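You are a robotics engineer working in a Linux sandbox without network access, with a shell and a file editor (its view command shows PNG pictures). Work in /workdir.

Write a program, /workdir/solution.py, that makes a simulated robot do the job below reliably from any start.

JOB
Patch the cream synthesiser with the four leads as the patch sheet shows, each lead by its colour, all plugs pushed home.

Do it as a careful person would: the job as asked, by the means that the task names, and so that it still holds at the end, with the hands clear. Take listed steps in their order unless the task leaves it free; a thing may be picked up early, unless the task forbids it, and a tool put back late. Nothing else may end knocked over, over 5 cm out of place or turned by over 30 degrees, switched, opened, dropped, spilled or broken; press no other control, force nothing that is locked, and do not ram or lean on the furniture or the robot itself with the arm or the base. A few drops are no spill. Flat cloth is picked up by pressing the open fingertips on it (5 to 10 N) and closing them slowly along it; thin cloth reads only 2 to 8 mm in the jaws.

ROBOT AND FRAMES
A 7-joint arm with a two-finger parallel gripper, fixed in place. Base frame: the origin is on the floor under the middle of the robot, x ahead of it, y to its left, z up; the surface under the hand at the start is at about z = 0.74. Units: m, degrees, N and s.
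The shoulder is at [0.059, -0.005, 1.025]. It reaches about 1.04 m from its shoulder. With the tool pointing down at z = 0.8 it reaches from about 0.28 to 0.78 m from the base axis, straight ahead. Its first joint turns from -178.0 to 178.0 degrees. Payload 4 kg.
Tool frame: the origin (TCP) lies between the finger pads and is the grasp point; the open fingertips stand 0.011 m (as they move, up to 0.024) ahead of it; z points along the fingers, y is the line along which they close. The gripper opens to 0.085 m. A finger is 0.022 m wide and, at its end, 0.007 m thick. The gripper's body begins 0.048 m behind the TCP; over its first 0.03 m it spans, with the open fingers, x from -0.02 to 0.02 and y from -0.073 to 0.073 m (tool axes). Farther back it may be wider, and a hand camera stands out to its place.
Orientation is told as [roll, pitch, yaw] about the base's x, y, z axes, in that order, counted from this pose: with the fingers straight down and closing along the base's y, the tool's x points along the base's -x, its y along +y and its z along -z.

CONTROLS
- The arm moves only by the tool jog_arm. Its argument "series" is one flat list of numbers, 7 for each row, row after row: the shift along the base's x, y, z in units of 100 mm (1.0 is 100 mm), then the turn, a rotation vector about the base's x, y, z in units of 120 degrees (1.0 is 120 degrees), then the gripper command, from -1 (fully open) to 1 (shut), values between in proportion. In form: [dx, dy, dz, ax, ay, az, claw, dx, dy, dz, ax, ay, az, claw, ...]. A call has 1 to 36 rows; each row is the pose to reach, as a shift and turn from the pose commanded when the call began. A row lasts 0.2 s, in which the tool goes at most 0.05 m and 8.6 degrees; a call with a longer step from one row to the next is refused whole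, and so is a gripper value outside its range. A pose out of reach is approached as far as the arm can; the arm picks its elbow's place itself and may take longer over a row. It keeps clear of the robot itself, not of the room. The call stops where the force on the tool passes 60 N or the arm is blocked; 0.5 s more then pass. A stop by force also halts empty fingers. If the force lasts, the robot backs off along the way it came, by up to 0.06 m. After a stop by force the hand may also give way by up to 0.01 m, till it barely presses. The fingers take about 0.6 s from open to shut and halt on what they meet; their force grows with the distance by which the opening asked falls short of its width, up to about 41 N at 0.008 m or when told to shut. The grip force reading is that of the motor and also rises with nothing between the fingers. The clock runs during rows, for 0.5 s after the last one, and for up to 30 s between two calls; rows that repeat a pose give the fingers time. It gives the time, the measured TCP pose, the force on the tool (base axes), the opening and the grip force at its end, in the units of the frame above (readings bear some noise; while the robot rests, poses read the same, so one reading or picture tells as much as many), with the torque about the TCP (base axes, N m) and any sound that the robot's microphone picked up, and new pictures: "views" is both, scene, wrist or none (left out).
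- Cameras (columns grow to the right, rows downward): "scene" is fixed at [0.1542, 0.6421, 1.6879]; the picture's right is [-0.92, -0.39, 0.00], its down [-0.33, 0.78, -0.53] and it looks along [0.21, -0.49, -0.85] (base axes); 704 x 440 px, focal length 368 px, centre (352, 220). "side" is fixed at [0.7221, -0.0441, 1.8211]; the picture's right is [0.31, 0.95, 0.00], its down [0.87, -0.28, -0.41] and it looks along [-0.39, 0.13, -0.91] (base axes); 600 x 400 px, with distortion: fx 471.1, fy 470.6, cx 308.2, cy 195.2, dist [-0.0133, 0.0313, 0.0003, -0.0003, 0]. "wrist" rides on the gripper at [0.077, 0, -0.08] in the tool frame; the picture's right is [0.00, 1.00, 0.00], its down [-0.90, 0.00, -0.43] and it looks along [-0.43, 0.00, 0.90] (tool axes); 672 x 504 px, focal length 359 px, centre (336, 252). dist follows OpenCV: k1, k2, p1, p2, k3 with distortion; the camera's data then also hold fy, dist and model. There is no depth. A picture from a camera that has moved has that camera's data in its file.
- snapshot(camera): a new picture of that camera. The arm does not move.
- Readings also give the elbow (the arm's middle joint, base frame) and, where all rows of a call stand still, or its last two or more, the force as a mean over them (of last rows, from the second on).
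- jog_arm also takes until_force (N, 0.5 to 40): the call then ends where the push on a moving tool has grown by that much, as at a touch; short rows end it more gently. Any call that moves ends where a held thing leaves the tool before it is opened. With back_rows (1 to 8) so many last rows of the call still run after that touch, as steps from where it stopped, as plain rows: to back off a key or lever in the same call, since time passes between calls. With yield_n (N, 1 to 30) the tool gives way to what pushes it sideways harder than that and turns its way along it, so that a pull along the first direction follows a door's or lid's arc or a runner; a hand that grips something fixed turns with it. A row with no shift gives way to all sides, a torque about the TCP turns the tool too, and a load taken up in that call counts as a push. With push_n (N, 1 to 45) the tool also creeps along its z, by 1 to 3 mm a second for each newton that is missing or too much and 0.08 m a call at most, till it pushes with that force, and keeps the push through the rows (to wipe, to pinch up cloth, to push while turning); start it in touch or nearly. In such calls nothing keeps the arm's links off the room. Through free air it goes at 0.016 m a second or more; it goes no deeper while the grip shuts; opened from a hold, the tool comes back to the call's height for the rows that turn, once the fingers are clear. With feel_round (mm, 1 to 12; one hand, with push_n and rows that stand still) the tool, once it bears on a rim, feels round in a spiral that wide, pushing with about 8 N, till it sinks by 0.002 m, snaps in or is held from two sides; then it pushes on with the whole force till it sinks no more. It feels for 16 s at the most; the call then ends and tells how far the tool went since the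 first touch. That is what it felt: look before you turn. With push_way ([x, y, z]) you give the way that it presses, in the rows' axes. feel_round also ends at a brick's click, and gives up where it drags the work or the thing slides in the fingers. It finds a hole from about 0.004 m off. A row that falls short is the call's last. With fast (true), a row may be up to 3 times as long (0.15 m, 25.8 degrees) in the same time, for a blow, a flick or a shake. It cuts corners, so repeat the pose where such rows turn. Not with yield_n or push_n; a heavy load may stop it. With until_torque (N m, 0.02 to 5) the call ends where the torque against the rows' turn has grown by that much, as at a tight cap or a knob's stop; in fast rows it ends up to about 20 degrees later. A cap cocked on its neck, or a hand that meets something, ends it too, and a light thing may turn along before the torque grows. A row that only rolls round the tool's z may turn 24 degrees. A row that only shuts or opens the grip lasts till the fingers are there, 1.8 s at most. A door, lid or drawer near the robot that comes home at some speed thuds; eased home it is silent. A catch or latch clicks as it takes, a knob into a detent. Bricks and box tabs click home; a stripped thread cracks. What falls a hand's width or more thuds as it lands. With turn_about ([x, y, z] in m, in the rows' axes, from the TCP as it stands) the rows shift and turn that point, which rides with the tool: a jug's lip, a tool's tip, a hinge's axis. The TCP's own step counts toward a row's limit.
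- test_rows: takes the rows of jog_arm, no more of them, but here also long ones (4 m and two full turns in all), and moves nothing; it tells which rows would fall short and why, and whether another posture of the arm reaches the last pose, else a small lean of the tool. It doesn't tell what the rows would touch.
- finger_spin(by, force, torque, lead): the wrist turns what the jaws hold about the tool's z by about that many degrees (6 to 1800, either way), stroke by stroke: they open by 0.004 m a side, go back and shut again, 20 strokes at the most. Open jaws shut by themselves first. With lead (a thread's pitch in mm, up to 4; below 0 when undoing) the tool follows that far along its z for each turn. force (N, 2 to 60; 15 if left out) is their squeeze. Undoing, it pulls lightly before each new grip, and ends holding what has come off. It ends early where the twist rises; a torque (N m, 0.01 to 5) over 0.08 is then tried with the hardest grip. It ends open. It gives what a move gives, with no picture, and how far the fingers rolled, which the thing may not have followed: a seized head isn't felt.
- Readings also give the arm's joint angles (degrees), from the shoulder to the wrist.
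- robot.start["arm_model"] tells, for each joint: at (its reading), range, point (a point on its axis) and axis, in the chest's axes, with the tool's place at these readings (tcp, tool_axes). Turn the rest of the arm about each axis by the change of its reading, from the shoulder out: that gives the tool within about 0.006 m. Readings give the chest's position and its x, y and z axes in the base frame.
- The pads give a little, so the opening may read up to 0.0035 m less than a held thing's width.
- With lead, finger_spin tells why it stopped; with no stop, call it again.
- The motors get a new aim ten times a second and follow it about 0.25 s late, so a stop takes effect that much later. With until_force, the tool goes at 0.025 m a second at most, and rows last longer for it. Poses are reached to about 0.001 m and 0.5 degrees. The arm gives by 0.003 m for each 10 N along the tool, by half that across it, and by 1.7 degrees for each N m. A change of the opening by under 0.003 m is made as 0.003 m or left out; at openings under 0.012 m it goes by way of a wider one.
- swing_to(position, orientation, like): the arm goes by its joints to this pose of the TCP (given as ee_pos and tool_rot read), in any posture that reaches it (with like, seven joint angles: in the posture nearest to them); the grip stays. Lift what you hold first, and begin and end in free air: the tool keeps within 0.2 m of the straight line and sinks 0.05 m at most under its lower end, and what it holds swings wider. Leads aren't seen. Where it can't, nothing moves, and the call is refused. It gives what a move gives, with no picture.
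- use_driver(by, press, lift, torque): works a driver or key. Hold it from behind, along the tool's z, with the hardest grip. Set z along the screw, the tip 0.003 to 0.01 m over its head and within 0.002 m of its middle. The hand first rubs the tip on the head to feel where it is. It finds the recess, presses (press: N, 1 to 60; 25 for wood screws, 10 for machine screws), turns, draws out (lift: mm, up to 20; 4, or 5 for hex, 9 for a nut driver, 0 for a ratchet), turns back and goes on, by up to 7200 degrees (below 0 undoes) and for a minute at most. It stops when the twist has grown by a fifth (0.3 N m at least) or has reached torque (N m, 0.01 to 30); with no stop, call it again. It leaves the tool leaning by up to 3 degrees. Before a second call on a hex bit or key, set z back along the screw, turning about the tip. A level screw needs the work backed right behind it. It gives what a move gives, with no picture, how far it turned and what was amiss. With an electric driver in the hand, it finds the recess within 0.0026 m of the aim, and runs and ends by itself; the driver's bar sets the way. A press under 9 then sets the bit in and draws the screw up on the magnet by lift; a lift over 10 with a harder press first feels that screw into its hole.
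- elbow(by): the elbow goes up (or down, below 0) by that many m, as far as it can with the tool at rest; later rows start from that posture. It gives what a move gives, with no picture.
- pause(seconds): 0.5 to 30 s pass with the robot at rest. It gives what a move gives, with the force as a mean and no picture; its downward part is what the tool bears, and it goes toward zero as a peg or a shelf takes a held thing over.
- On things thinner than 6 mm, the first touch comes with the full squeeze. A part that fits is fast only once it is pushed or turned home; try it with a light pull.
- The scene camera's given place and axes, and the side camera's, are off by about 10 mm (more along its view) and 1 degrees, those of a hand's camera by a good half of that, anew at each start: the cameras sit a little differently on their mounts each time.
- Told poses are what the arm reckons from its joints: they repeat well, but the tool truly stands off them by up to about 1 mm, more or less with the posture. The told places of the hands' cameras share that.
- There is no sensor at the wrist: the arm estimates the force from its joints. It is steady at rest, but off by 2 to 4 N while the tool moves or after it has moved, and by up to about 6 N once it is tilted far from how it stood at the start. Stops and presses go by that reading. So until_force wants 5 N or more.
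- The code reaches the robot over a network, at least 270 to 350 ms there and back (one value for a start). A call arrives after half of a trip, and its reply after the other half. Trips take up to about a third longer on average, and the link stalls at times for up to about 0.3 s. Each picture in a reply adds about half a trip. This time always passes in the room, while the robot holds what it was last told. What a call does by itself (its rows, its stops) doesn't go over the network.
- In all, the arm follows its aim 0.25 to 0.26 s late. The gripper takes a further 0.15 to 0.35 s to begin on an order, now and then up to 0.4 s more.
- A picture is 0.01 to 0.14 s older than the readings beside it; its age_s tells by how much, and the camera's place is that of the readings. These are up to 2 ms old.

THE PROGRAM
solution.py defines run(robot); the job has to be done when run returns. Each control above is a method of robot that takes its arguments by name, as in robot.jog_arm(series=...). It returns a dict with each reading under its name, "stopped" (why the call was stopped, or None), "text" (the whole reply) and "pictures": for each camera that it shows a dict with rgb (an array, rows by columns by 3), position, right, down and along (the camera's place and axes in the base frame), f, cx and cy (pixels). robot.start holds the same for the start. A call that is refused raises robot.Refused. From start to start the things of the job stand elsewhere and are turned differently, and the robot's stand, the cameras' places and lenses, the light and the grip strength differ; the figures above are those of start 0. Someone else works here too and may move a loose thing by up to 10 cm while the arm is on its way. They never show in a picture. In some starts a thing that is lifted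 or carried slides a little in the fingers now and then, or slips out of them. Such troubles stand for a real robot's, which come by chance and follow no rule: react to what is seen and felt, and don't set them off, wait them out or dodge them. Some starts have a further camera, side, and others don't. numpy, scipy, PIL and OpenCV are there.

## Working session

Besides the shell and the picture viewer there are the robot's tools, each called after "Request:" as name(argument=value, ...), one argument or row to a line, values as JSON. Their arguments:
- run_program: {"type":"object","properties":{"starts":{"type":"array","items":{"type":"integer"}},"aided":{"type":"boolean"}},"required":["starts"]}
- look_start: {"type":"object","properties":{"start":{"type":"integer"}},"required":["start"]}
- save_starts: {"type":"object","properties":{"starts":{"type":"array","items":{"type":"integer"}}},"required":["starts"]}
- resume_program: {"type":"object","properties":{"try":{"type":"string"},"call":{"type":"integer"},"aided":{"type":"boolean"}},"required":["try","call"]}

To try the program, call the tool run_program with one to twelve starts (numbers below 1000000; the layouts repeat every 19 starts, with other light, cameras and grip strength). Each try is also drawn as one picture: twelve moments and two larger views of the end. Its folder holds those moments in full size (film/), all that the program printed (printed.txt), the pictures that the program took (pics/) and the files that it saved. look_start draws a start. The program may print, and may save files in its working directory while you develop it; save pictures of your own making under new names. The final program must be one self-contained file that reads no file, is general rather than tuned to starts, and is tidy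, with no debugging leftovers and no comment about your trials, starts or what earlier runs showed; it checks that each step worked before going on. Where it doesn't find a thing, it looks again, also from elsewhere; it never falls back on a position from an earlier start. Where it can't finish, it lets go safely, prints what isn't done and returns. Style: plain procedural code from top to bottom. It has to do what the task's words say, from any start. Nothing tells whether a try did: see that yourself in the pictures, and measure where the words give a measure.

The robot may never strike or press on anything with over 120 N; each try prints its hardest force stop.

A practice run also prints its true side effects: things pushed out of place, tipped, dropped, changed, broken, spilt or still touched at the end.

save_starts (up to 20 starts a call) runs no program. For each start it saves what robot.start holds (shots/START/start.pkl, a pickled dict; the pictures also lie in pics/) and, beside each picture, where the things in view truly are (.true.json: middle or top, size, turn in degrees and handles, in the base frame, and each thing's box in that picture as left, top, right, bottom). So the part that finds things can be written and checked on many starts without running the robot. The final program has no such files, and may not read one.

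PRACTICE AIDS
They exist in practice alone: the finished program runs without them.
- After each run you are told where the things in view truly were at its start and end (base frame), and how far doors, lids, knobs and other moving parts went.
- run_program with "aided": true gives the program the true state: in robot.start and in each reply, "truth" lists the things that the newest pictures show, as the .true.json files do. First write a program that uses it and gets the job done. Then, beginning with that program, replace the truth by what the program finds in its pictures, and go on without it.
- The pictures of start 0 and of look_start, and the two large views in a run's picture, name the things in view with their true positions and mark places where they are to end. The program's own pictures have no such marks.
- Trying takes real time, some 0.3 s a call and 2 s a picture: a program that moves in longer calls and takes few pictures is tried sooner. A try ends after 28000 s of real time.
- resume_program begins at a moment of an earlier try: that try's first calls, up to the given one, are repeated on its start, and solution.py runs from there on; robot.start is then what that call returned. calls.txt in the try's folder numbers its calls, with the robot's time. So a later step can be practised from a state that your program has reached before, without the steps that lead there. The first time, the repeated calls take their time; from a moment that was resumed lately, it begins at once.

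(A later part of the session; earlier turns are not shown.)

Request:
run_program(
  starts=[142,143,144,145,146,147,148,149,150,151,152,153],
)

```text
start 142: the program ran to its end; ended at 1387 s after 643 calls; force stops 0; side effects: none; picture: runs/044_start142/film.png
truly, at the start (base frame, m): red patch lead middle [0.538, 0.442, 0.744]; red patch plug middle [0.406, 0.427, 0.747], turned 93.0 degrees; red patch plug middle [0.407, 0.468, 0.747], turned -98.0 degrees; blue patch lead middle [0.465, -0.139, 0.744]; blue patch plug middle [0.333, -0.154, 0.747], turned 97.0 degrees; blue patch plug middle [0.334, -0.114, 0.747], turned -98.0 degrees; yellow patch lead middle [0.453, -0.216, 0.744]; yellow patch plug middle [0.32, -0.227, 0.747], turned 93.0 degrees; yellow patch plug middle [0.323, -0.187, 0.747], turned -105.0 degrees; green patch lead middle [0.446, -0.307, 0.744]; green patch plug middle [0.313, -0.305, 0.747], turned 91.0 degrees; green patch plug middle [0.32, -0.266, 0.747], turned -106.0 degrees; patch synthesiser filter knob middle [0.514, 0.139, 0.807], turned to 135.0 degrees (shut 0.0, open 270.0); patch synthesiser modulator knob middle [0.508, 0.055, 0.807], turned to 135.0 degrees (shut 0.0, open 270.0); patch synthesiser oscillator knob middle [0.52, 0.224, 0.807], turned to 135.0 degrees (shut 0.0, open 270.0); patch synthesiser middle [0.447, 0.101, 0.77], turned -94.0 degrees
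truly, at the end (base frame, m): red patch lead middle [0.536, 0.189, 0.823]; red patch plug middle [0.468, 0.143, 0.805], turned 80.0 degrees; red patch plug middle [0.474, 0.228, 0.805], turned -70.0 degrees; blue patch lead middle [0.489, -0.066, 0.787]; blue patch plug middle [0.457, -0.027, 0.805], turned 77.0 degrees; blue patch plug middle [0.332, -0.096, 0.747], turned -80.0 degrees; yellow patch lead middle [0.389, 0.069, 0.871]; yellow patch plug middle [0.369, -0.021, 0.805], turned 96.0 degrees; yellow patch plug middle [0.463, 0.058, 0.805], turned 18.0 degrees; green patch lead middle [0.437, 0.147, 0.838]; green patch plug middle [0.38, 0.148, 0.805], turned -174.0 degrees; green patch plug middle [0.419, 0.061, 0.805], turned 82.0 degrees
truly, parts that move: patch synthesiser filter knob turns from 0 (shut) to 270 (open) degrees: 135 at the start, 135 to 135 on the way, 135 at the end; patch synthesiser modulator knob turns from 0 (shut) to 270 (open) degrees: 135 at the start, 135 to 135 on the way, 135 at the end; patch synthesiser oscillator knob turns from 0 (shut) to 270 (open) degrees: 135 at the start, 135 to 135 on the way, 135 at the end; patch synthesiser amplifier knob turns from 0 (shut) to 270 (open) degrees: 135 at the start, 135 to 135 on the way, 135 at the end
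Not done: a blue plug isn't in its socket

start 143: the program ran to its end; ended at 1234 s after 564 calls; force stops 0; side effects: none; picture: runs/044_start143/film.png
truly, at the start (base frame, m): red patch lead middle [0.448, 0.562, 0.744]; red patch plug middle [0.318, 0.532, 0.747], turned 100.0 degrees; red patch plug middle [0.315, 0.572, 0.747], turned -91.0 degrees; blue patch lead middle [0.49, -0.004, 0.744]; blue patch plug middle [0.361, -0.036, 0.747], turned 102.0 degrees; blue patch plug middle [0.357, 0.004, 0.747], turned -90.0 degrees; yellow patch lead middle [0.439, -0.088, 0.744]; yellow patch plug middle [0.307, -0.109, 0.747], turned 97.0 degrees; yellow patch plug middle [0.307, -0.069, 0.747], turned -96.0 degrees; green patch lead middle [0.448, -0.203, 0.744]; green patch plug middle [0.314, -0.206, 0.747], turned 90.0 degrees; green patch plug middle [0.32, -0.166, 0.747], turned -104.0 degrees; patch synthesiser amplifier knob middle [0.492, 0.1, 0.807], turned to 135.0 degrees (shut 0.0, open 270.0); patch synthesiser modulator knob middle [0.487, 0.185, 0.807], turned to 135.0 degrees (shut 0.0, open 270.0); patch synthesiser filter knob middle [0.483, 0.27, 0.807], turned to 135.0 degrees (shut 0.0, open 270.0); patch synthesiser middle [0.421, 0.224, 0.77], turned -87.0 degrees
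truly, at the end (base frame, m): red patch lead middle [0.423, 0.266, 0.826]; red patch plug middle [0.437, 0.267, 0.805], turned 45.0 degrees; red patch plug middle [0.432, 0.352, 0.806], turned -51.0 degrees; blue patch lead middle [0.41, 0.183, 0.82]; blue patch plug middle [0.446, 0.097, 0.805], turned 107.0 degrees; blue patch plug middle [0.393, 0.265, 0.805], turned 26.0 degrees; yellow patch lead middle [0.369, 0.131, 0.832]; yellow patch plug middle [0.358, 0.093, 0.805], turned 118.0 degrees; yellow patch plug middle [0.441, 0.182, 0.805], turned 16.0 degrees; green patch lead middle [0.356, 0.268, 0.835]; green patch plug middle [0.349, 0.263, 0.805], turned -88.0 degrees; green patch plug middle [0.397, 0.18, 0.805], turned 102.0 degrees
truly, parts that move: patch synthesiser amplifier knob turns from 0 (shut) to 270 (open) degrees: 135 at the start, 135 to 135 on the way, 135 at the end; patch synthesiser modulator knob turns from 0 (shut) to 270 (open) degrees: 135 at the start, 135 to 135 on the way, 135 at the end; patch synthesiser filter knob turns from 0 (shut) to 270 (open) degrees: 135 at the start, 135 to 135 on the way, 135 at the end; patch synthesiser oscillator knob turns from 0 (shut) to 270 (open) degrees: 135 at the start, 135 to 135 on the way, 135 at the end
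All four leads are patched.

start 144: the program ran to its end; ended at 1275 s after 603 calls; force stops 0; side effects: none; picture: runs/044_start144/film.png
truly, at the start (base frame, m): red patch lead middle [0.529, 0.524, 0.744]; red patch plug middle [0.414, 0.457, 0.747], turned 117.0 degrees; red patch plug middle [0.399, 0.495, 0.747], turned -74.0 degrees; blue patch lead middle [0.524, -0.079, 0.744]; blue patch plug middle [0.408, -0.143, 0.747], turned -165.0 degrees; blue patch plug middle [0.394, -0.106, 0.747], turned -76.0 degrees; yellow patch lead middle [0.43, -0.194, 0.744]; yellow patch plug middle [0.296, -0.188, 0.747], turned 86.0 degrees; yellow patch plug middle [0.304, -0.148, 0.747], turned -158.0 degrees; green patch lead middle [0.522, -0.29, 0.744]; green patch plug middle [0.389, -0.294, 0.747], turned 90.0 degrees; green patch plug middle [0.394, -0.254, 0.747], turned -104.0 degrees; patch synthesiser filter knob middle [0.466, 0.213, 0.807], turned to 135.0 degrees (shut 0.0, open 270.0); patch synthesiser modulator knob middle [0.491, 0.132, 0.807], turned to 135.0 degrees (shut 0.0, open 270.0); patch synthesiser oscillator knob middle [0.441, 0.295, 0.807], turned to 135.0 degrees (shut 0.0, open 270.0); patch synthesiser amplifier knob middle [0.516, 0.051, 0.807], turned to 135.0 degrees (shut 0.0, open 270.0)
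truly, at the end (base frame, m): red patch lead middle [0.41, 0.176, 0.846]; red patch plug middle [0.422, 0.2, 0.805], turned -58.0 degrees; red patch plug middle [0.397, 0.281, 0.805], turned -39.0 degrees; blue patch lead middle [0.388, 0.09, 0.848]; blue patch plug middle [0.472, 0.037, 0.805], turned 93.0 degrees; blue patch plug middle [0.38, 0.187, 0.805], turned -169.0 degrees; yellow patch lead middle [0.397, 0.122, 0.843]; yellow patch plug middle [0.447, 0.118, 0.805], turned -153.0 degrees; yellow patch plug middle [0.388, 0.011, 0.805], turned 104.0 degrees; green patch lead middle [0.311, 0.11, 0.858]; green patch plug middle [0.338, 0.174, 0.805], turned -37.0 degrees; green patch plug middle [0.405, 0.106, 0.805], turned 106.0 degrees
truly, parts that move: patch synthesiser filter knob turns from 0 (shut) to 270 (open) degrees: 135 at the start, 135 to 135 on the way, 135 at the end; patch synthesiser modulator knob turns from 0 (shut) to 270 (open) degrees: 135 at the start, 135 to 135 on the way, 135 at the end; patch synthesiser oscillator knob turns from 0 (shut) to 270 (open) degrees: 135 at the start, 135 to 135 on the way, 135 at the end; patch synthesiser amplifier knob turns from 0 (shut) to 270 (open) degrees: 135 at the start, 135 to 135 on the way, 135 at the end
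All four leads are patched.

start 145: the program ran to its end; ended at 1353 s after 626 calls; force stops 0; side effects: none; picture: runs/044_start145/film.png
truly, at the start (base frame, m): red patch lead middle [0.592, 0.576, 0.744]; red patch plug middle [0.467, 0.531, 0.747], turned 107.0 degrees; red patch plug middle [0.459, 0.57, 0.747], turned -84.0 degrees; blue patch lead middle [0.499, 0.024, 0.744]; blue patch plug middle [0.384, -0.044, 0.747], turned 118.0 degrees; blue patch plug middle [0.369, -0.007, 0.747], turned -74.0 degrees; yellow patch lead middle [0.496, -0.104, 0.744]; yellow patch plug middle [0.364, -0.13, 0.747], turned 117.0 degrees; yellow patch plug middle [0.364, -0.09, 0.747], turned -98.0 degrees; green patch lead middle [0.474, -0.176, 0.744]; green patch plug middle [0.344, -0.204, 0.747], turned 106.0 degrees; green patch plug middle [0.34, -0.164, 0.747], turned -96.0 degrees
truly, at the end (base frame, m): red patch lead middle [0.542, 0.364, 0.831]; red patch plug middle [0.534, 0.284, 0.805], turned 139.0 degrees; red patch plug middle [0.564, 0.363, 0.805], turned -70.0 degrees; blue patch lead middle [0.484, 0.243, 0.821]; blue patch plug middle [0.474, 0.125, 0.805], turned 96.0 degrees; blue patch plug middle [0.493, 0.299, 0.805], turned 66.0 degrees; yellow patch lead middle [0.438, 0.225, 0.834]; yellow patch plug middle [0.392, 0.156, 0.805], turned 106.0 degrees; yellow patch plug middle [0.504, 0.204, 0.805], turned -34.0 degrees; green patch lead middle [0.481, 0.234, 0.846]; green patch plug middle [0.463, 0.22, 0.805], turned 91.0 degrees; green patch plug middle [0.452, 0.315, 0.805], turned 96.0 degrees
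truly, parts that move: patch synthesiser amplifier knob turns from 0 (shut) to 270 (open) degrees: 135 at the start, 135 to 135 on the way, 135 at the end; patch synthesiser modulator knob turns from 0 (shut) to 270 (open) degrees: 135 at the start, 135 to 135 on the way, 135 at the end; patch synthesiser filter knob turns from 0 (shut) to 270 (open) degrees: 135 at the start, 135 to 135 on the way, 135 at the end; patch synthesiser oscillator knob turns from 0 (shut) to 270 (open) degrees: 135 at the start, 135 to 135 on the way, 135 at the end
All four leads are patched.

start 146: the program ran to its end; ended at 974 s after 447 calls; force stops 0; side effects: none; picture: runs/044_start146/film.png
truly, at the start (base frame, m): red patch lead middle [0.521, 0.469, 0.744]; red patch plug middle [0.387, 0.467, 0.747], turned 88.0 degrees; red patch plug middle [0.393, 0.507, 0.747], turned -103.0 degrees; blue patch lead middle [0.476, -0.103, 0.744]; blue patch plug middle [0.346, -0.133, 0.747], turned 100.0 degrees; blue patch plug middle [0.343, -0.093, 0.747], turned -92.0 degrees; yellow patch lead middle [0.433, -0.204, 0.744]; yellow patch plug middle [0.301, -0.227, 0.747], turned 107.0 degrees; yellow patch plug middle [0.301, -0.187, 0.747], turned -96.0 degrees; green patch lead middle [0.444, -0.28, 0.744]; green patch plug middle [0.313, -0.307, 0.747], turned 101.0 degrees; green patch plug middle [0.311, -0.267, 0.747], turned -94.0 degrees; patch synthesiser amplifier knob middle [0.488, 0.048, 0.807], turned to 135.0 degrees (shut 0.0, open 270.0); patch synthesiser modulator knob middle [0.479, 0.132, 0.807], turned to 135.0 degrees (shut 0.0, open 270.0); patch synthesiser filter knob middle [0.47, 0.217, 0.807], turned to 135.0 degrees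 (shut 0.0, open 270.0); patch synthesiser middle [0.411, 0.168, 0.77], turned -84.0 degrees
truly, at the end (base frame, m): red patch lead middle [0.365, 0.219, 0.836]; red patch plug middle [0.415, 0.297, 0.805], turned -62.0 degrees; red patch plug middle [0.424, 0.212, 0.805], turned 112.0 degrees; blue patch lead middle [0.412, 0.128, 0.833]; blue patch plug middle [0.442, 0.043, 0.805], turned 99.0 degrees; blue patch plug middle [0.38, 0.207, 0.805], turned 60.0 degrees; yellow patch lead middle [0.366, 0.068, 0.836]; yellow patch plug middle [0.355, 0.034, 0.805], turned 119.0 degrees; yellow patch plug middle [0.433, 0.128, 0.805], turned 29.0 degrees; green patch lead middle [0.339, 0.21, 0.836]; green patch plug middle [0.336, 0.203, 0.805], turned -48.0 degrees; green patch plug middle [0.389, 0.123, 0.805], turned 96.0 degrees
truly, parts that move: patch synthesiser amplifier knob turns from 0 (shut) to 270 (open) degrees: 135 at the start, 135 to 135 on the way, 135 at the end; patch synthesiser modulator knob turns from 0 (shut) to 270 (open) degrees: 135 at the start, 135 to 135 on the way, 135 at the end; patch synthesiser filter knob turns from 0 (shut) to 270 (open) degrees: 135 at the start, 135 to 135 on the way, 135 at the end; patch synthesiser oscillator knob turns from 0 (shut) to 270 (open) degrees: 135 at the start, 135 to 135 on the way, 135 at the end
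All four leads are patched.

start 147: the program ran to its end; ended at 1001 s after 459 calls; force stops 0; side effects: none; picture: runs/044_start147/film.png
truly, at the start (base frame, m): red patch lead middle [0.395, 0.595, 0.744]; red patch plug middle [0.291, 0.512, 0.747], turned 126.0 degrees; red patch plug middle [0.271, 0.547, 0.747], turned -66.0 degrees; blue patch lead middle [0.478, -0.044, 0.744]; blue patch plug middle [0.343, -0.05, 0.747], turned 131.0 degrees; blue patch plug middle [0.349, -0.011, 0.747], turned -106.0 degrees; yellow patch lead middle [0.443, -0.112, 0.744]; yellow patch plug middle [0.311, -0.126, 0.747], turned 100.0 degrees; yellow patch plug middle [0.311, -0.086, 0.747], turned -98.0 degrees; green patch lead middle [0.426, -0.206, 0.744]; green patch plug middle [0.292, -0.204, 0.747], turned 88.0 degrees; green patch plug middle [0.299, -0.164, 0.747], turned -106.0 degrees; patch synthesiser amplifier knob middle [0.527, 0.103, 0.807], turned to 135.0 degrees (shut 0.0, open 270.0); patch synthesiser modulator knob middle [0.515, 0.187, 0.807], turned to 135.0 degrees (shut 0.0, open 270.0); patch synthesiser filter knob middle [0.502, 0.271, 0.807], turned to 135.0 degrees (shut 0.0, open 270.0); patch synthesiser middle [0.445, 0.22, 0.77], turned -82.0 degrees
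truly, at the end (base frame, m): red patch lead middle [0.436, 0.282, 0.93]; red patch plug middle [0.445, 0.349, 0.805], turned -58.0 degrees; red patch plug middle [0.457, 0.264, 0.805], turned 119.0 degrees; blue patch lead middle [0.447, 0.169, 0.826]; blue patch plug middle [0.481, 0.096, 0.805], turned 87.0 degrees; blue patch plug middle [0.413, 0.258, 0.805], turned 18.0 degrees; yellow patch lead middle [0.399, 0.124, 0.834]; yellow patch plug middle [0.394, 0.084, 0.805], turned 105.0 degrees; yellow patch plug middle [0.469, 0.18, 0.805], turned 48.0 degrees; green patch lead middle [0.428, 0.195, 0.838]; green patch plug middle [0.37, 0.252, 0.805], turned -57.0 degrees; green patch plug middle [0.425, 0.174, 0.805], turned 113.0 degrees
truly, parts that move: patch synthesiser amplifier knob turns from 0 (shut) to 270 (open) degrees: 135 at the start, 135 to 135 on the way, 135 at the end; patch synthesiser modulator knob turns from 0 (shut) to 270 (open) degrees: 135 at the start, 135 to 135 on the way, 135 at the end; patch synthesiser filter knob turns from 0 (shut) to 270 (open) degrees: 135 at the start, 135 to 135 on the way, 135 at the end; patch synthesiser oscillator knob turns from 0 (shut) to 270 (open) degrees: 135 at the start, 135 to 135 on the way, 135 at the end
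All four leads are patched.

start 148: the program ran to its end; ended at 997 s after 468 calls; force stops 0; side effects: none; picture: runs/044_start148/film.png
truly, at the start (base frame, m): red patch lead middle [0.574, 0.421, 0.744]; red patch plug middle [0.444, 0.395, 0.747], turned 99.0 degrees; red patch plug middle [0.442, 0.435, 0.747], turned -93.0 degrees; blue patch lead middle [0.565, -0.211, 0.744]; blue patch plug middle [0.432, -0.194, 0.747], turned -110.0 degrees; blue patch plug middle [0.444, -0.156, 0.747], turned -122.0 degrees; yellow patch lead middle [0.546, -0.263, 0.745]; yellow patch plug middle [0.414, -0.28, 0.747], turned 99.0 degrees; yellow patch plug middle [0.414, -0.24, 0.747], turned -156.0 degrees; green patch lead middle [0.523, -0.34, 0.744]; green patch plug middle [0.39, -0.351, 0.747], turned 93.0 degrees; green patch plug middle [0.393, -0.311, 0.747], turned -100.0 degrees; patch synthesiser oscillator knob middle [0.615, 0.202, 0.807], turned to 135.0 degrees (shut 0.0, open 270.0); patch synthesiser middle [0.523, 0.092, 0.77], turned -103.0 degrees; patch synthesiser filter knob middle [0.595, 0.119, 0.807], turned to 135.0 degrees (shut 0.0, open 270.0); patch synthesiser modulator knob middle [0.576, 0.036, 0.807], turned to 135.0 degrees (shut 0.0, open 270.0)
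truly, at the end (base frame, m): red patch lead middle [0.547, 0.198, 0.826]; red patch plug middle [0.551, 0.129, 0.805], turned 108.0 degrees; red patch plug middle [0.57, 0.212, 0.806], turned -74.0 degrees; blue patch lead middle [0.543, 0.049, 0.841]; blue patch plug middle [0.508, 0.14, 0.805], turned 99.0 degrees; blue patch plug middle [0.511, -0.036, 0.805], turned 107.0 degrees; yellow patch lead middle [0.527, 0.013, 0.839]; yellow patch plug middle [0.426, -0.016, 0.805], turned 95.0 degrees; yellow patch plug middle [0.531, 0.047, 0.806], turned -65.0 degrees; green patch lead middle [0.512, 0.154, 0.835]; green patch plug middle [0.465, 0.15, 0.805], turned 147.0 degrees; green patch plug middle [0.488, 0.057, 0.805], turned 71.0 degrees
truly, parts that move: patch synthesiser oscillator knob turns from 0 (shut) to 270 (open) degrees: 135 at the start, 135 to 135 on the way, 135 at the end; patch synthesiser filter knob turns from 0 (shut) to 270 (open) degrees: 135 at the start, 135 to 135 on the way, 135 at the end; patch synthesiser modulator knob turns from 0 (shut) to 270 (open) degrees: 135 at the start, 135 to 135 on the way, 135 at the end; patch synthesiser amplifier knob turns from 0 (shut) to 270 (open) degrees: 135 at the start, 135 to 135 on the way, 135 at the end
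All four leads are patched.

start 149: the program ran to its end; ended at 1291 s after 619 calls; force stops 0; side effects: none; picture: runs/044_start149/film.png
truly, at the start (base frame, m): red patch lead middle [0.507, 0.55, 0.744]; red patch plug middle [0.393, 0.482, 0.747], turned 118.0 degrees; red patch plug middle [0.377, 0.519, 0.747], turned -73.0 degrees; blue patch lead middle [0.481, -0.095, 0.744]; blue patch plug middle [0.349, -0.11, 0.747], turned 120.0 degrees; blue patch plug middle [0.351, -0.07, 0.747], turned -99.0 degrees; yellow patch lead middle [0.496, -0.156, 0.747]; yellow patch plug middle [0.364, -0.18, 0.747], turned 92.0 degrees; yellow patch plug middle [0.364, -0.14, 0.747], turned 106.0 degrees; green patch lead middle [0.563, -0.209, 0.744]; green patch plug middle [0.439, -0.256, 0.747], turned 117.0 degrees; green patch plug middle [0.429, -0.218, 0.747], turned 108.0 degrees; patch synthesiser amplifier knob middle [0.523, 0.025, 0.807], turned to 135.0 degrees (shut 0.0, open 270.0); patch synthesiser modulator knob middle [0.548, 0.107, 0.807], turned to 135.0 degrees (shut 0.0, open 270.0); patch synthesiser filter knob middle [0.573, 0.188, 0.807], turned to 135.0 degrees (shut 0.0, open 270.0); patch synthesiser middle [0.499, 0.166, 0.77], turned -107.0 degrees
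truly, at the end (base frame, m): red patch lead middle [0.517, 0.271, 0.833]; red patch plug middle [0.529, 0.201, 0.805], turned -92.0 degrees; red patch plug middle [0.554, 0.282, 0.805], turned -68.0 degrees; blue patch lead middle [0.438, 0.139, 0.836]; blue patch plug middle [0.487, 0.214, 0.805], turned -177.0 degrees; blue patch plug middle [0.478, 0.039, 0.805], turned 99.0 degrees; yellow patch lead middle [0.453, 0.11, 0.831]; yellow patch plug middle [0.394, 0.065, 0.805], turned 97.0 degrees; yellow patch plug middle [0.504, 0.12, 0.805], turned 134.0 degrees; green patch lead middle [0.407, 0.205, 0.833]; green patch plug middle [0.445, 0.227, 0.805], turned -30.0 degrees; green patch plug middle [0.461, 0.133, 0.805], turned 84.0 degrees
truly, parts that move: patch synthesiser amplifier knob turns from 0 (shut) to 270 (open) degrees: 135 at the start, 135 to 135 on the way, 135 at the end; patch synthesiser modulator knob turns from 0 (shut) to 270 (open) degrees: 135 at the start, 135 to 135 on the way, 135 at the end; patch synthesiser filter knob turns from 0 (shut) to 270 (open) degrees: 135 at the start, 135 to 135 on the way, 135 at the end; patch synthesiser oscillator knob turns from 0 (shut) to 270 (open) degrees: 135 at the start, 135 to 135 on the way, 135 at the end
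All four leads are patched.

start 150: the program ran to its end; ended at 1476 s after 734 calls; force stops 0; side effects: none; picture: runs/044_start150/film.png
truly, at the start (base frame, m): red patch lead middle [0.476, 0.434, 0.744]; red patch plug middle [0.351, 0.479, 0.747], turned 67.0 degrees; red patch plug middle [0.37, 0.515, 0.747], turned -124.0 degrees; blue patch lead middle [0.43, -0.153, 0.746]; blue patch plug middle [0.296, -0.155, 0.747], turned 82.0 degrees; blue patch plug middle [0.304, -0.115, 0.747], turned -138.0 degrees; yellow patch lead middle [0.522, -0.206, 0.745]; yellow patch plug middle [0.39, -0.229, 0.747], turned -98.0 degrees; yellow patch plug middle [0.39, -0.189, 0.747], turned 94.0 degrees; green patch lead middle [0.464, -0.267, 0.744]; green patch plug middle [0.339, -0.309, 0.747], turned -153.0 degrees; green patch plug middle [0.33, -0.27, 0.747], turned 107.0 degrees; patch synthesiser modulator knob middle [0.497, 0.072, 0.807], turned to 135.0 degrees (shut 0.0, open 270.0); patch synthesiser filter knob middle [0.506, 0.157, 0.807], turned to 135.0 degrees (shut 0.0, open 270.0); patch synthesiser amplifier knob middle [0.489, -0.012, 0.807], turned to 135.0 degrees (shut 0.0, open 270.0); patch synthesiser middle [0.438, 0.121, 0.77], turned -96.0 degrees
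truly, at the end (base frame, m): red patch lead middle [0.49, 0.164, 0.837]; red patch plug middle [0.459, 0.161, 0.805], turned 52.0 degrees; red patch plug middle [0.468, 0.246, 0.805], turned -67.0 degrees; blue patch lead middle [0.444, 0.087, 0.863]; blue patch plug middle [0.443, -0.008, 0.806], turned 96.0 degrees; blue patch plug middle [0.415, 0.166, 0.805], turned 150.0 degrees; yellow patch lead middle [0.439, 0.063, 0.875]; yellow patch plug middle [0.355, 0.001, 0.805], turned -43.0 degrees; yellow patch plug middle [0.451, 0.077, 0.805], turned 155.0 degrees; green patch lead middle [0.424, 0.125, 0.853]; green patch plug middle [0.372, 0.17, 0.805], turned -57.0 degrees; green patch plug middle [0.407, 0.081, 0.805], turned 107.0 degrees
truly, parts that move: patch synthesiser modulator knob turns from 0 (shut) to 270 (open) degrees: 135 at the start, 135 to 135 on the way, 135 at the end; patch synthesiser filter knob turns from 0 (shut) to 270 (open) degrees: 135 at the start, 135 to 135 on the way, 135 at the end; patch synthesiser amplifier knob turns from 0 (shut) to 270 (open) degrees: 135 at the start, 135 to 135 on the way, 135 at the end; patch synthesiser oscillator knob turns from 0 (shut) to 270 (open) degrees: 135 at the start, 135 to 135 on the way, 135 at the end
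All four leads are patched.

start 151: the program ran to its end; ended at 1148 s after 546 calls; force stops 0; side effects: none; picture: runs/044_start151/film.png
truly, at the start (base frame, m): red patch lead middle [0.468, 0.409, 0.744]; red patch plug middle [0.337, 0.389, 0.747], turned 96.0 degrees; red patch plug middle [0.337, 0.429, 0.747], turned -95.0 degrees; blue patch lead middle [0.496, -0.188, 0.744]; blue patch plug middle [0.364, -0.212, 0.747], turned 102.0 degrees; blue patch plug middle [0.364, -0.172, 0.747], turned -97.0 degrees; yellow patch lead middle [0.497, -0.259, 0.744]; yellow patch plug middle [0.364, -0.28, 0.747], turned 110.0 degrees; yellow patch plug middle [0.364, -0.24, 0.747], turned -116.0 degrees; green patch lead middle [0.494, -0.329, 0.744]; green patch plug middle [0.362, -0.351, 0.747], turned 101.0 degrees; green patch plug middle [0.36, -0.311, 0.747], turned -100.0 degrees; patch synthesiser amplifier knob middle [0.483, -0.078, 0.807], turned to 135.0 degrees (shut 0.0, open 270.0); patch synthesiser modulator knob middle [0.504, 0.005, 0.807], turned to 135.0 degrees (shut 0.0, open 270.0)
truly, at the end (base frame, m): red patch lead middle [0.428, 0.119, 0.871]; red patch plug middle [0.502, 0.181, 0.805], turned -93.0 degrees; red patch plug middle [0.481, 0.099, 0.806], turned 89.0 degrees; blue patch lead middle [0.393, 0.038, 0.855]; blue patch plug middle [0.438, 0.11, 0.805], turned -148.0 degrees; blue patch plug middle [0.438, -0.066, 0.805], turned 102.0 degrees; yellow patch lead middle [0.448, -0.064, 0.898]; yellow patch plug middle [0.46, 0.016, 0.805], turned -113.0 degrees; yellow patch plug middle [0.353, -0.044, 0.805], turned 104.0 degrees; green patch lead middle [0.337, 0.063, 0.873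]; green patch plug middle [0.396, 0.121, 0.805], turned -77.0 degrees; green patch plug middle [0.417, 0.027, 0.805], turned 77.0 degrees
truly, parts that move: patch synthesiser amplifier knob turns from 0 (shut) to 270 (open) degrees: 135 at the start, 135 to 135 on the way, 135 at the end; patch synthesiser modulator knob turns from 0 (shut) to 270 (open) degrees: 135 at the start, 135 to 135 on the way, 135 at the end; patch synthesiser filter knob turns from 0 (shut) to 270 (open) degrees: 135 at the start, 135 to 135 on the way, 135 at the end; patch synthesiser oscillator knob turns from 0 (shut) to 270 (open) degrees: 135 at the start, 135 to 135 on the way, 135 at the end
All four leads are patched.

start 152: the program ran to its end; ended at 1218 s after 561 calls; force stops 0; side effects: none; picture: runs/044_start152/film.png
truly, at the start (base frame, m): red patch lead middle [0.457, 0.488, 0.744]; red patch plug middle [0.344, 0.418, 0.747], turned 119.0 degrees; red patch plug middle [0.328, 0.455, 0.747], turned -72.0 degrees; blue patch lead middle [0.427, -0.17, 0.744]; blue patch plug middle [0.297, -0.196, 0.747], turned 102.0 degrees; blue patch plug middle [0.295, -0.156, 0.747], turned -94.0 degrees; yellow patch lead middle [0.444, -0.246, 0.744]; yellow patch plug middle [0.313, -0.276, 0.747], turned 106.0 degrees; yellow patch plug middle [0.31, -0.236, 0.747], turned -96.0 degrees; green patch lead middle [0.441, -0.321, 0.744]; green patch plug middle [0.311, -0.351, 0.747], turned 103.0 degrees; green patch plug middle [0.308, -0.311, 0.747], turned -101.0 degrees; patch synthesiser modulator knob middle [0.473, 0.014, 0.807], turned to 135.0 degrees (shut 0.0, open 270.0); patch synthesiser amplifier knob middle [0.463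, -0.07, 0.807], turned to 135.0 degrees (shut 0.0, open 270.0); patch synthesiser filter knob middle [0.483, 0.099, 0.807], turned to 135.0 degrees (shut 0.0, open 270.0); patch synthesiser middle [0.415, 0.064, 0.77], turned -97.0 degrees
truly, at the end (base frame, m): red patch lead middle [0.444, 0.092, 0.833]; red patch plug middle [0.448, 0.188, 0.805], turned -74.0 degrees; red patch plug middle [0.438, 0.104, 0.805], turned 117.0 degrees; blue patch lead middle [0.404, 0.027, 0.829]; blue patch plug middle [0.418, -0.065, 0.805], turned 92.0 degrees; blue patch plug middle [0.394, 0.109, 0.805], turned 103.0 degrees; yellow patch lead middle [0.404, -0.034, 0.839]; yellow patch plug middle [0.33, -0.055, 0.805], turned 102.0 degrees; yellow patch plug middle [0.428, 0.02, 0.805], turned 19.0 degrees; green patch lead middle [0.362, 0.121, 0.835]; green patch plug middle [0.35, 0.114, 0.805], turned -112.0 degrees; green patch plug middle [0.384, 0.025, 0.805], turned 85.0 degrees
truly, parts that move: patch synthesiser modulator knob turns from 0 (shut) to 270 (open) degrees: 135 at the start, 135 to 135 on the way, 135 at the end; patch synthesiser amplifier knob turns from 0 (shut) to 270 (open) degrees: 135 at the start, 135 to 135 on the way, 135 at the end; patch synthesiser filter knob turns from 0 (shut) to 270 (open) degrees: 135 at the start, 135 to 135 on the way, 135 at the end; patch synthesiser oscillator knob turns from 0 (shut) to 270 (open) degrees: 135 at the start, 135 to 135 on the way, 135 at the end
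All four leads are patched.

start 153: the program ran to its end; ended at 1113 s after 511 calls; force stops 0; side effects: none; picture: runs/044_start153/film.png
truly, at the start (base frame, m): red patch lead middle [0.615, 0.487, 0.744]; red patch plug middle [0.482, 0.477, 0.747], turned 91.0 degrees; red patch plug middle [0.485, 0.517, 0.747], turned -100.0 degrees; blue patch lead middle [0.61, -0.014, 0.744]; blue patch plug middle [0.503, -0.093, 0.747], turned 124.0 degrees; blue patch plug middle [0.484, -0.058, 0.747], turned -68.0 degrees; yellow patch lead middle [0.539, -0.144, 0.744]; yellow patch plug middle [0.407, -0.164, 0.747], turned 96.0 degrees; yellow patch plug middle [0.407, -0.123, 0.747], turned -96.0 degrees; green patch lead middle [0.582, -0.256, 0.744]; green patch plug middle [0.449, -0.248, 0.747], turned 85.0 degrees; green patch plug middle [0.457, -0.209, 0.747], turned -108.0 degrees; patch synthesiser amplifier knob middle [0.619, 0.112, 0.807], turned to 135.0 degrees (shut 0.0, open 270.0); patch synthesiser modulator knob middle [0.608, 0.197, 0.807], turned to 135.0 degrees (shut 0.0, open 270.0)
truly, at the end (base frame, m): red patch lead middle [0.6, 0.332, 0.837]; red patch plug middle [0.551, 0.275, 0.805], turned 140.0 degrees; red patch plug middle [0.54, 0.359, 0.805], turned -64.0 degrees; blue patch lead middle [0.581, 0.207, 0.836]; blue patch plug middle [0.573, 0.107, 0.805], turned 109.0 degrees; blue patch plug middle [0.507, 0.269, 0.805], turned -85.0 degrees; yellow patch lead middle [0.503, 0.137, 0.831]; yellow patch plug middle [0.486, 0.095, 0.805], turned 119.0 degrees; yellow patch plug middle [0.562, 0.191, 0.805], turned -30.0 degrees; green patch lead middle [0.532, 0.177, 0.862]; green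 patch plug middle [0.518, 0.185, 0.805], turned 68.0 degrees; green patch plug middle [0.464, 0.263, 0.805], turned -117.0 degrees
truly, parts that move: patch synthesiser amplifier knob turns from 0 (shut) to 270 (open) degrees: 135 at the start, 135 to 135 on the way, 135 at the end; patch synthesiser modulator knob turns from 0 (shut) to 270 (open) degrees: 135 at the start, 135 to 135.1 on the way, 135.1 at the end; patch synthesiser filter knob turns from 0 (shut) to 270 (open) degrees: 135 at the start, 135 to 135 on the way, 135 at the end; patch synthesiser oscillator knob turns from 0 (shut) to 270 (open) degrees: 135 at the start, 135 to 135 on the way, 135 at the end
All four leads are patched.
```

View /workdir/runs/044_start142/film.png

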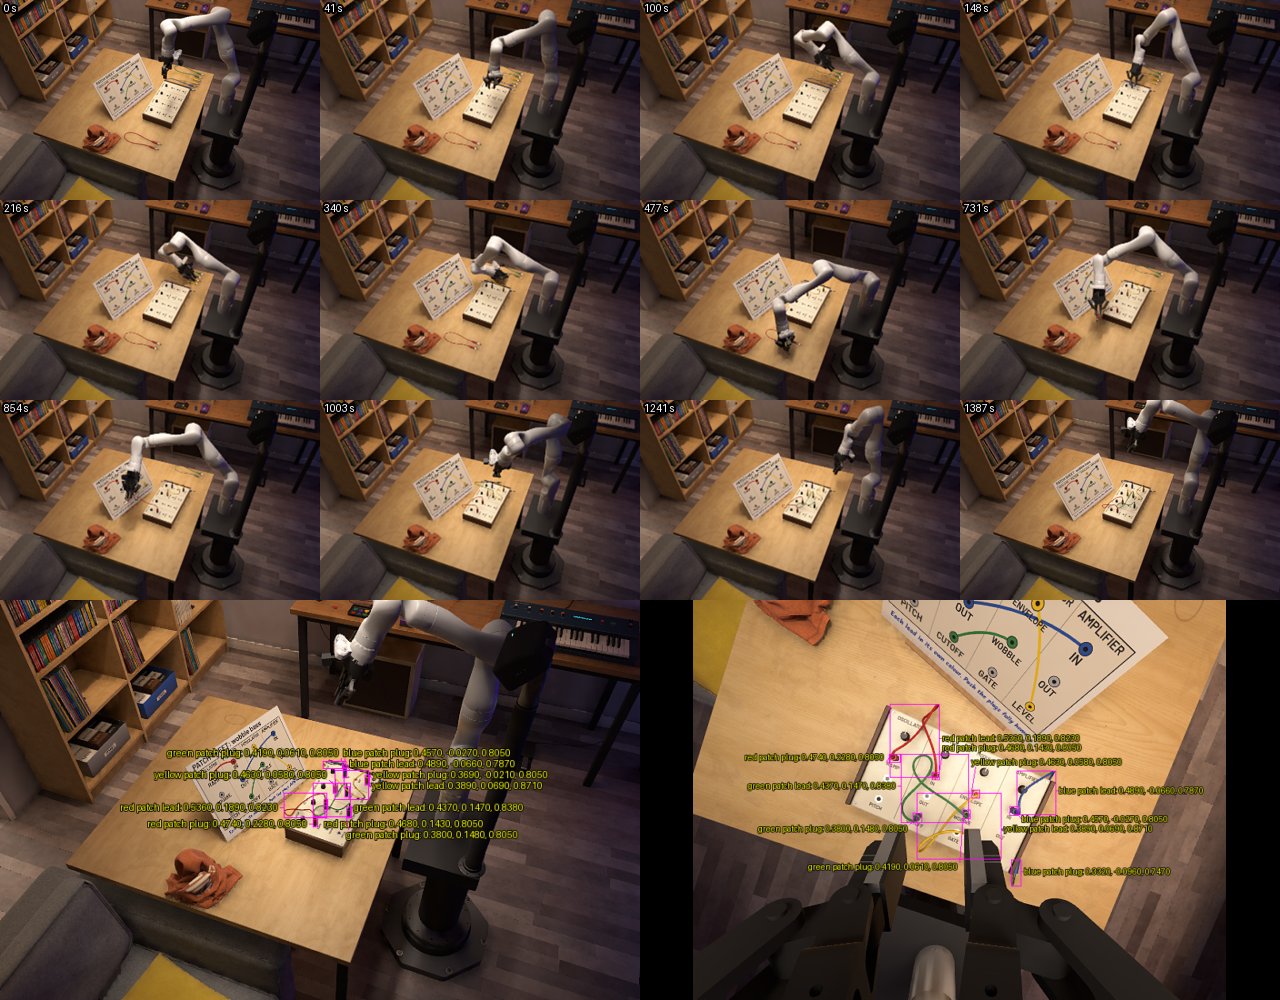

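```bash
cd /workdir && cp solution.py keep_044.py && ls runs/044_start142 && ls runs/044_start142/pics | wc -l && head -5 runs/044_start142/calls.txt && cat runs/044_start142/printed.txt && cat src/l_main.py
```

```text
calls.txt
film
film.png
pics
printed.txt
solution.py
286
1 1.0 s jog_arm
2 8.8 s swing_to
3 9.2 s snapshot
4 12.8 s swing_to
5 13.3 s snapshot
Not done: a blue plug isn't in its socket


# ---------------------------------------------------------------- the job

def begin(robot):
    W.robot, W.opening = robot, OPENING
    W.snapped, W.slid, W.tugged = False, False, False
    W.table, W.mount, W.synth, W.sheet, W.hold, W.lay = 0.74, np.zeros(6), None, None, None, []
    W.seated, W.unsnapped, W.courses, W.last_seen, W.loose, W.tried = {}, set(), {}, {}, [], []
    W.trapped, W.views, W.pushed_again = [], [], set()
    W.moves = {colour: 0 for colour in COLOURS}
    W.cables = {colour: np.zeros(MAP.shape[:2], np.uint8) for colour in COLOURS}
    W.clutter = np.where(MAP[..., 0] > 0.62, 0.28, 0.08)
    read_arm(robot.start)
    note(robot.start)
    update_room()
    glide(np.r_[W.p[:2], max(W.p[2], 1.1)])


def get_to_know_the_table():
    """Find the synthesiser, read the sheet and map the table. Gives what went wrong, or None."""
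    whole = locate_synth()
    if whole is None:
        return "the synthesiser wasn't found"
    W.wood = wood_colour(whole)
    if not find_patch():
        return "the patch sheet couldn't be read"
    for _ in range(3):
        map_table(whole)
        update_room()
        feel_panel()
        measured = W.synth if measure_synth() else None
        whole = locate_synth() or whole
        if measured is not None and apart(W.synth, measured) < 0.015:
            break
    else:
        return "the synthesiser's sockets couldn't be measured"
    W.synth = measured
    map_table(whole)
    map_cables([whole])
    for colour in COLOURS:
        spots = [on_level(whole, pixel, W.table) for pixel in thick_spots(whole, colour)]
        spots = [spot for spot in spots if W.bare[cell(spot)]][:2]
        if spots:
            W.last_seen[colour] = np.mean([s for s in spots if np.linalg.norm(s - spots[0]) < 0.1], 0)
    trace('known', W.synth, W.mount, W.patch, W.last_seen)
    return None


def crowded(plug):
    """Whether a lead that is still to be patched lies close by a plug of another."""
    return any(widen(W.cables[c], 0.03)[cell(plug.middle)] for c in COLOURS if c != plug.colour and free_sockets(c))


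def patch_lead(colour, patient):
    """Work on a lead till both its plugs are in, or nothing more can be done for it now.

    With patience, a plug that is hard to get at waits for the leads beside it to be taken away.
    """
    for _ in range(6):
        if not free_sockets(colour):
            return
        plugs = survey(colour)
        trace('survey', colour, [(p.middle, p.axis.round(2), round(p.quality, 2)) for p in plugs])
        plan = plan_next(plugs) or anchors(colour) and plan_fishing(colour)
        if not plan or patient and plan.cost > 4.5 and crowded(plan.plug):
            trace('NOPLAN', plan and plan.cost)
            return
        trace('plan', plan.cost, plan.grip.kind, plan.grip.opening, plan.there is not None, plan.socket, np.degrees(plan.q).round())
        carry_out(plan)
        look_over()


def patch_all():
    """Patch the leads, the nearest first, then check them and do over what is amiss. Gives what is left undone."""
    order = sorted(COLOURS, key=lambda c: off_synth(W.last_seen[c]) if c in W.last_seen else 1.0)
    for lap in range(5):
        for colour in order:
            patch_lead(colour, patient=lap == 0)
        proud = inspect()
        if not proud and len(W.seated) == 2 * len(COLOURS):
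            return []
        for socket in proud:
            push_again(socket)
            look_over()
    return ([f"a {colour} plug isn't in its socket" for colour in COLOURS for _ in free_sockets(colour)]
            + [f"a {W.seated[socket]} plug isn't pushed home" for socket in inspect()])


def run(robot):
    begin(robot)
    try:
        trouble = get_to_know_the_table()
        undone = [trouble] if trouble else patch_all()
    except Exception as fault:
        trace('CRASH', traceback.format_exc())
        undone = [f"the work broke off ({fault}) with {len(W.seated)} plugs in, and they weren't checked"]
        if W.opening == 0 and holding():
            set_down()
        let_go()
    overview()
    print("Not done: " + "; ".join(undone) if undone else "All four leads are patched.")
```

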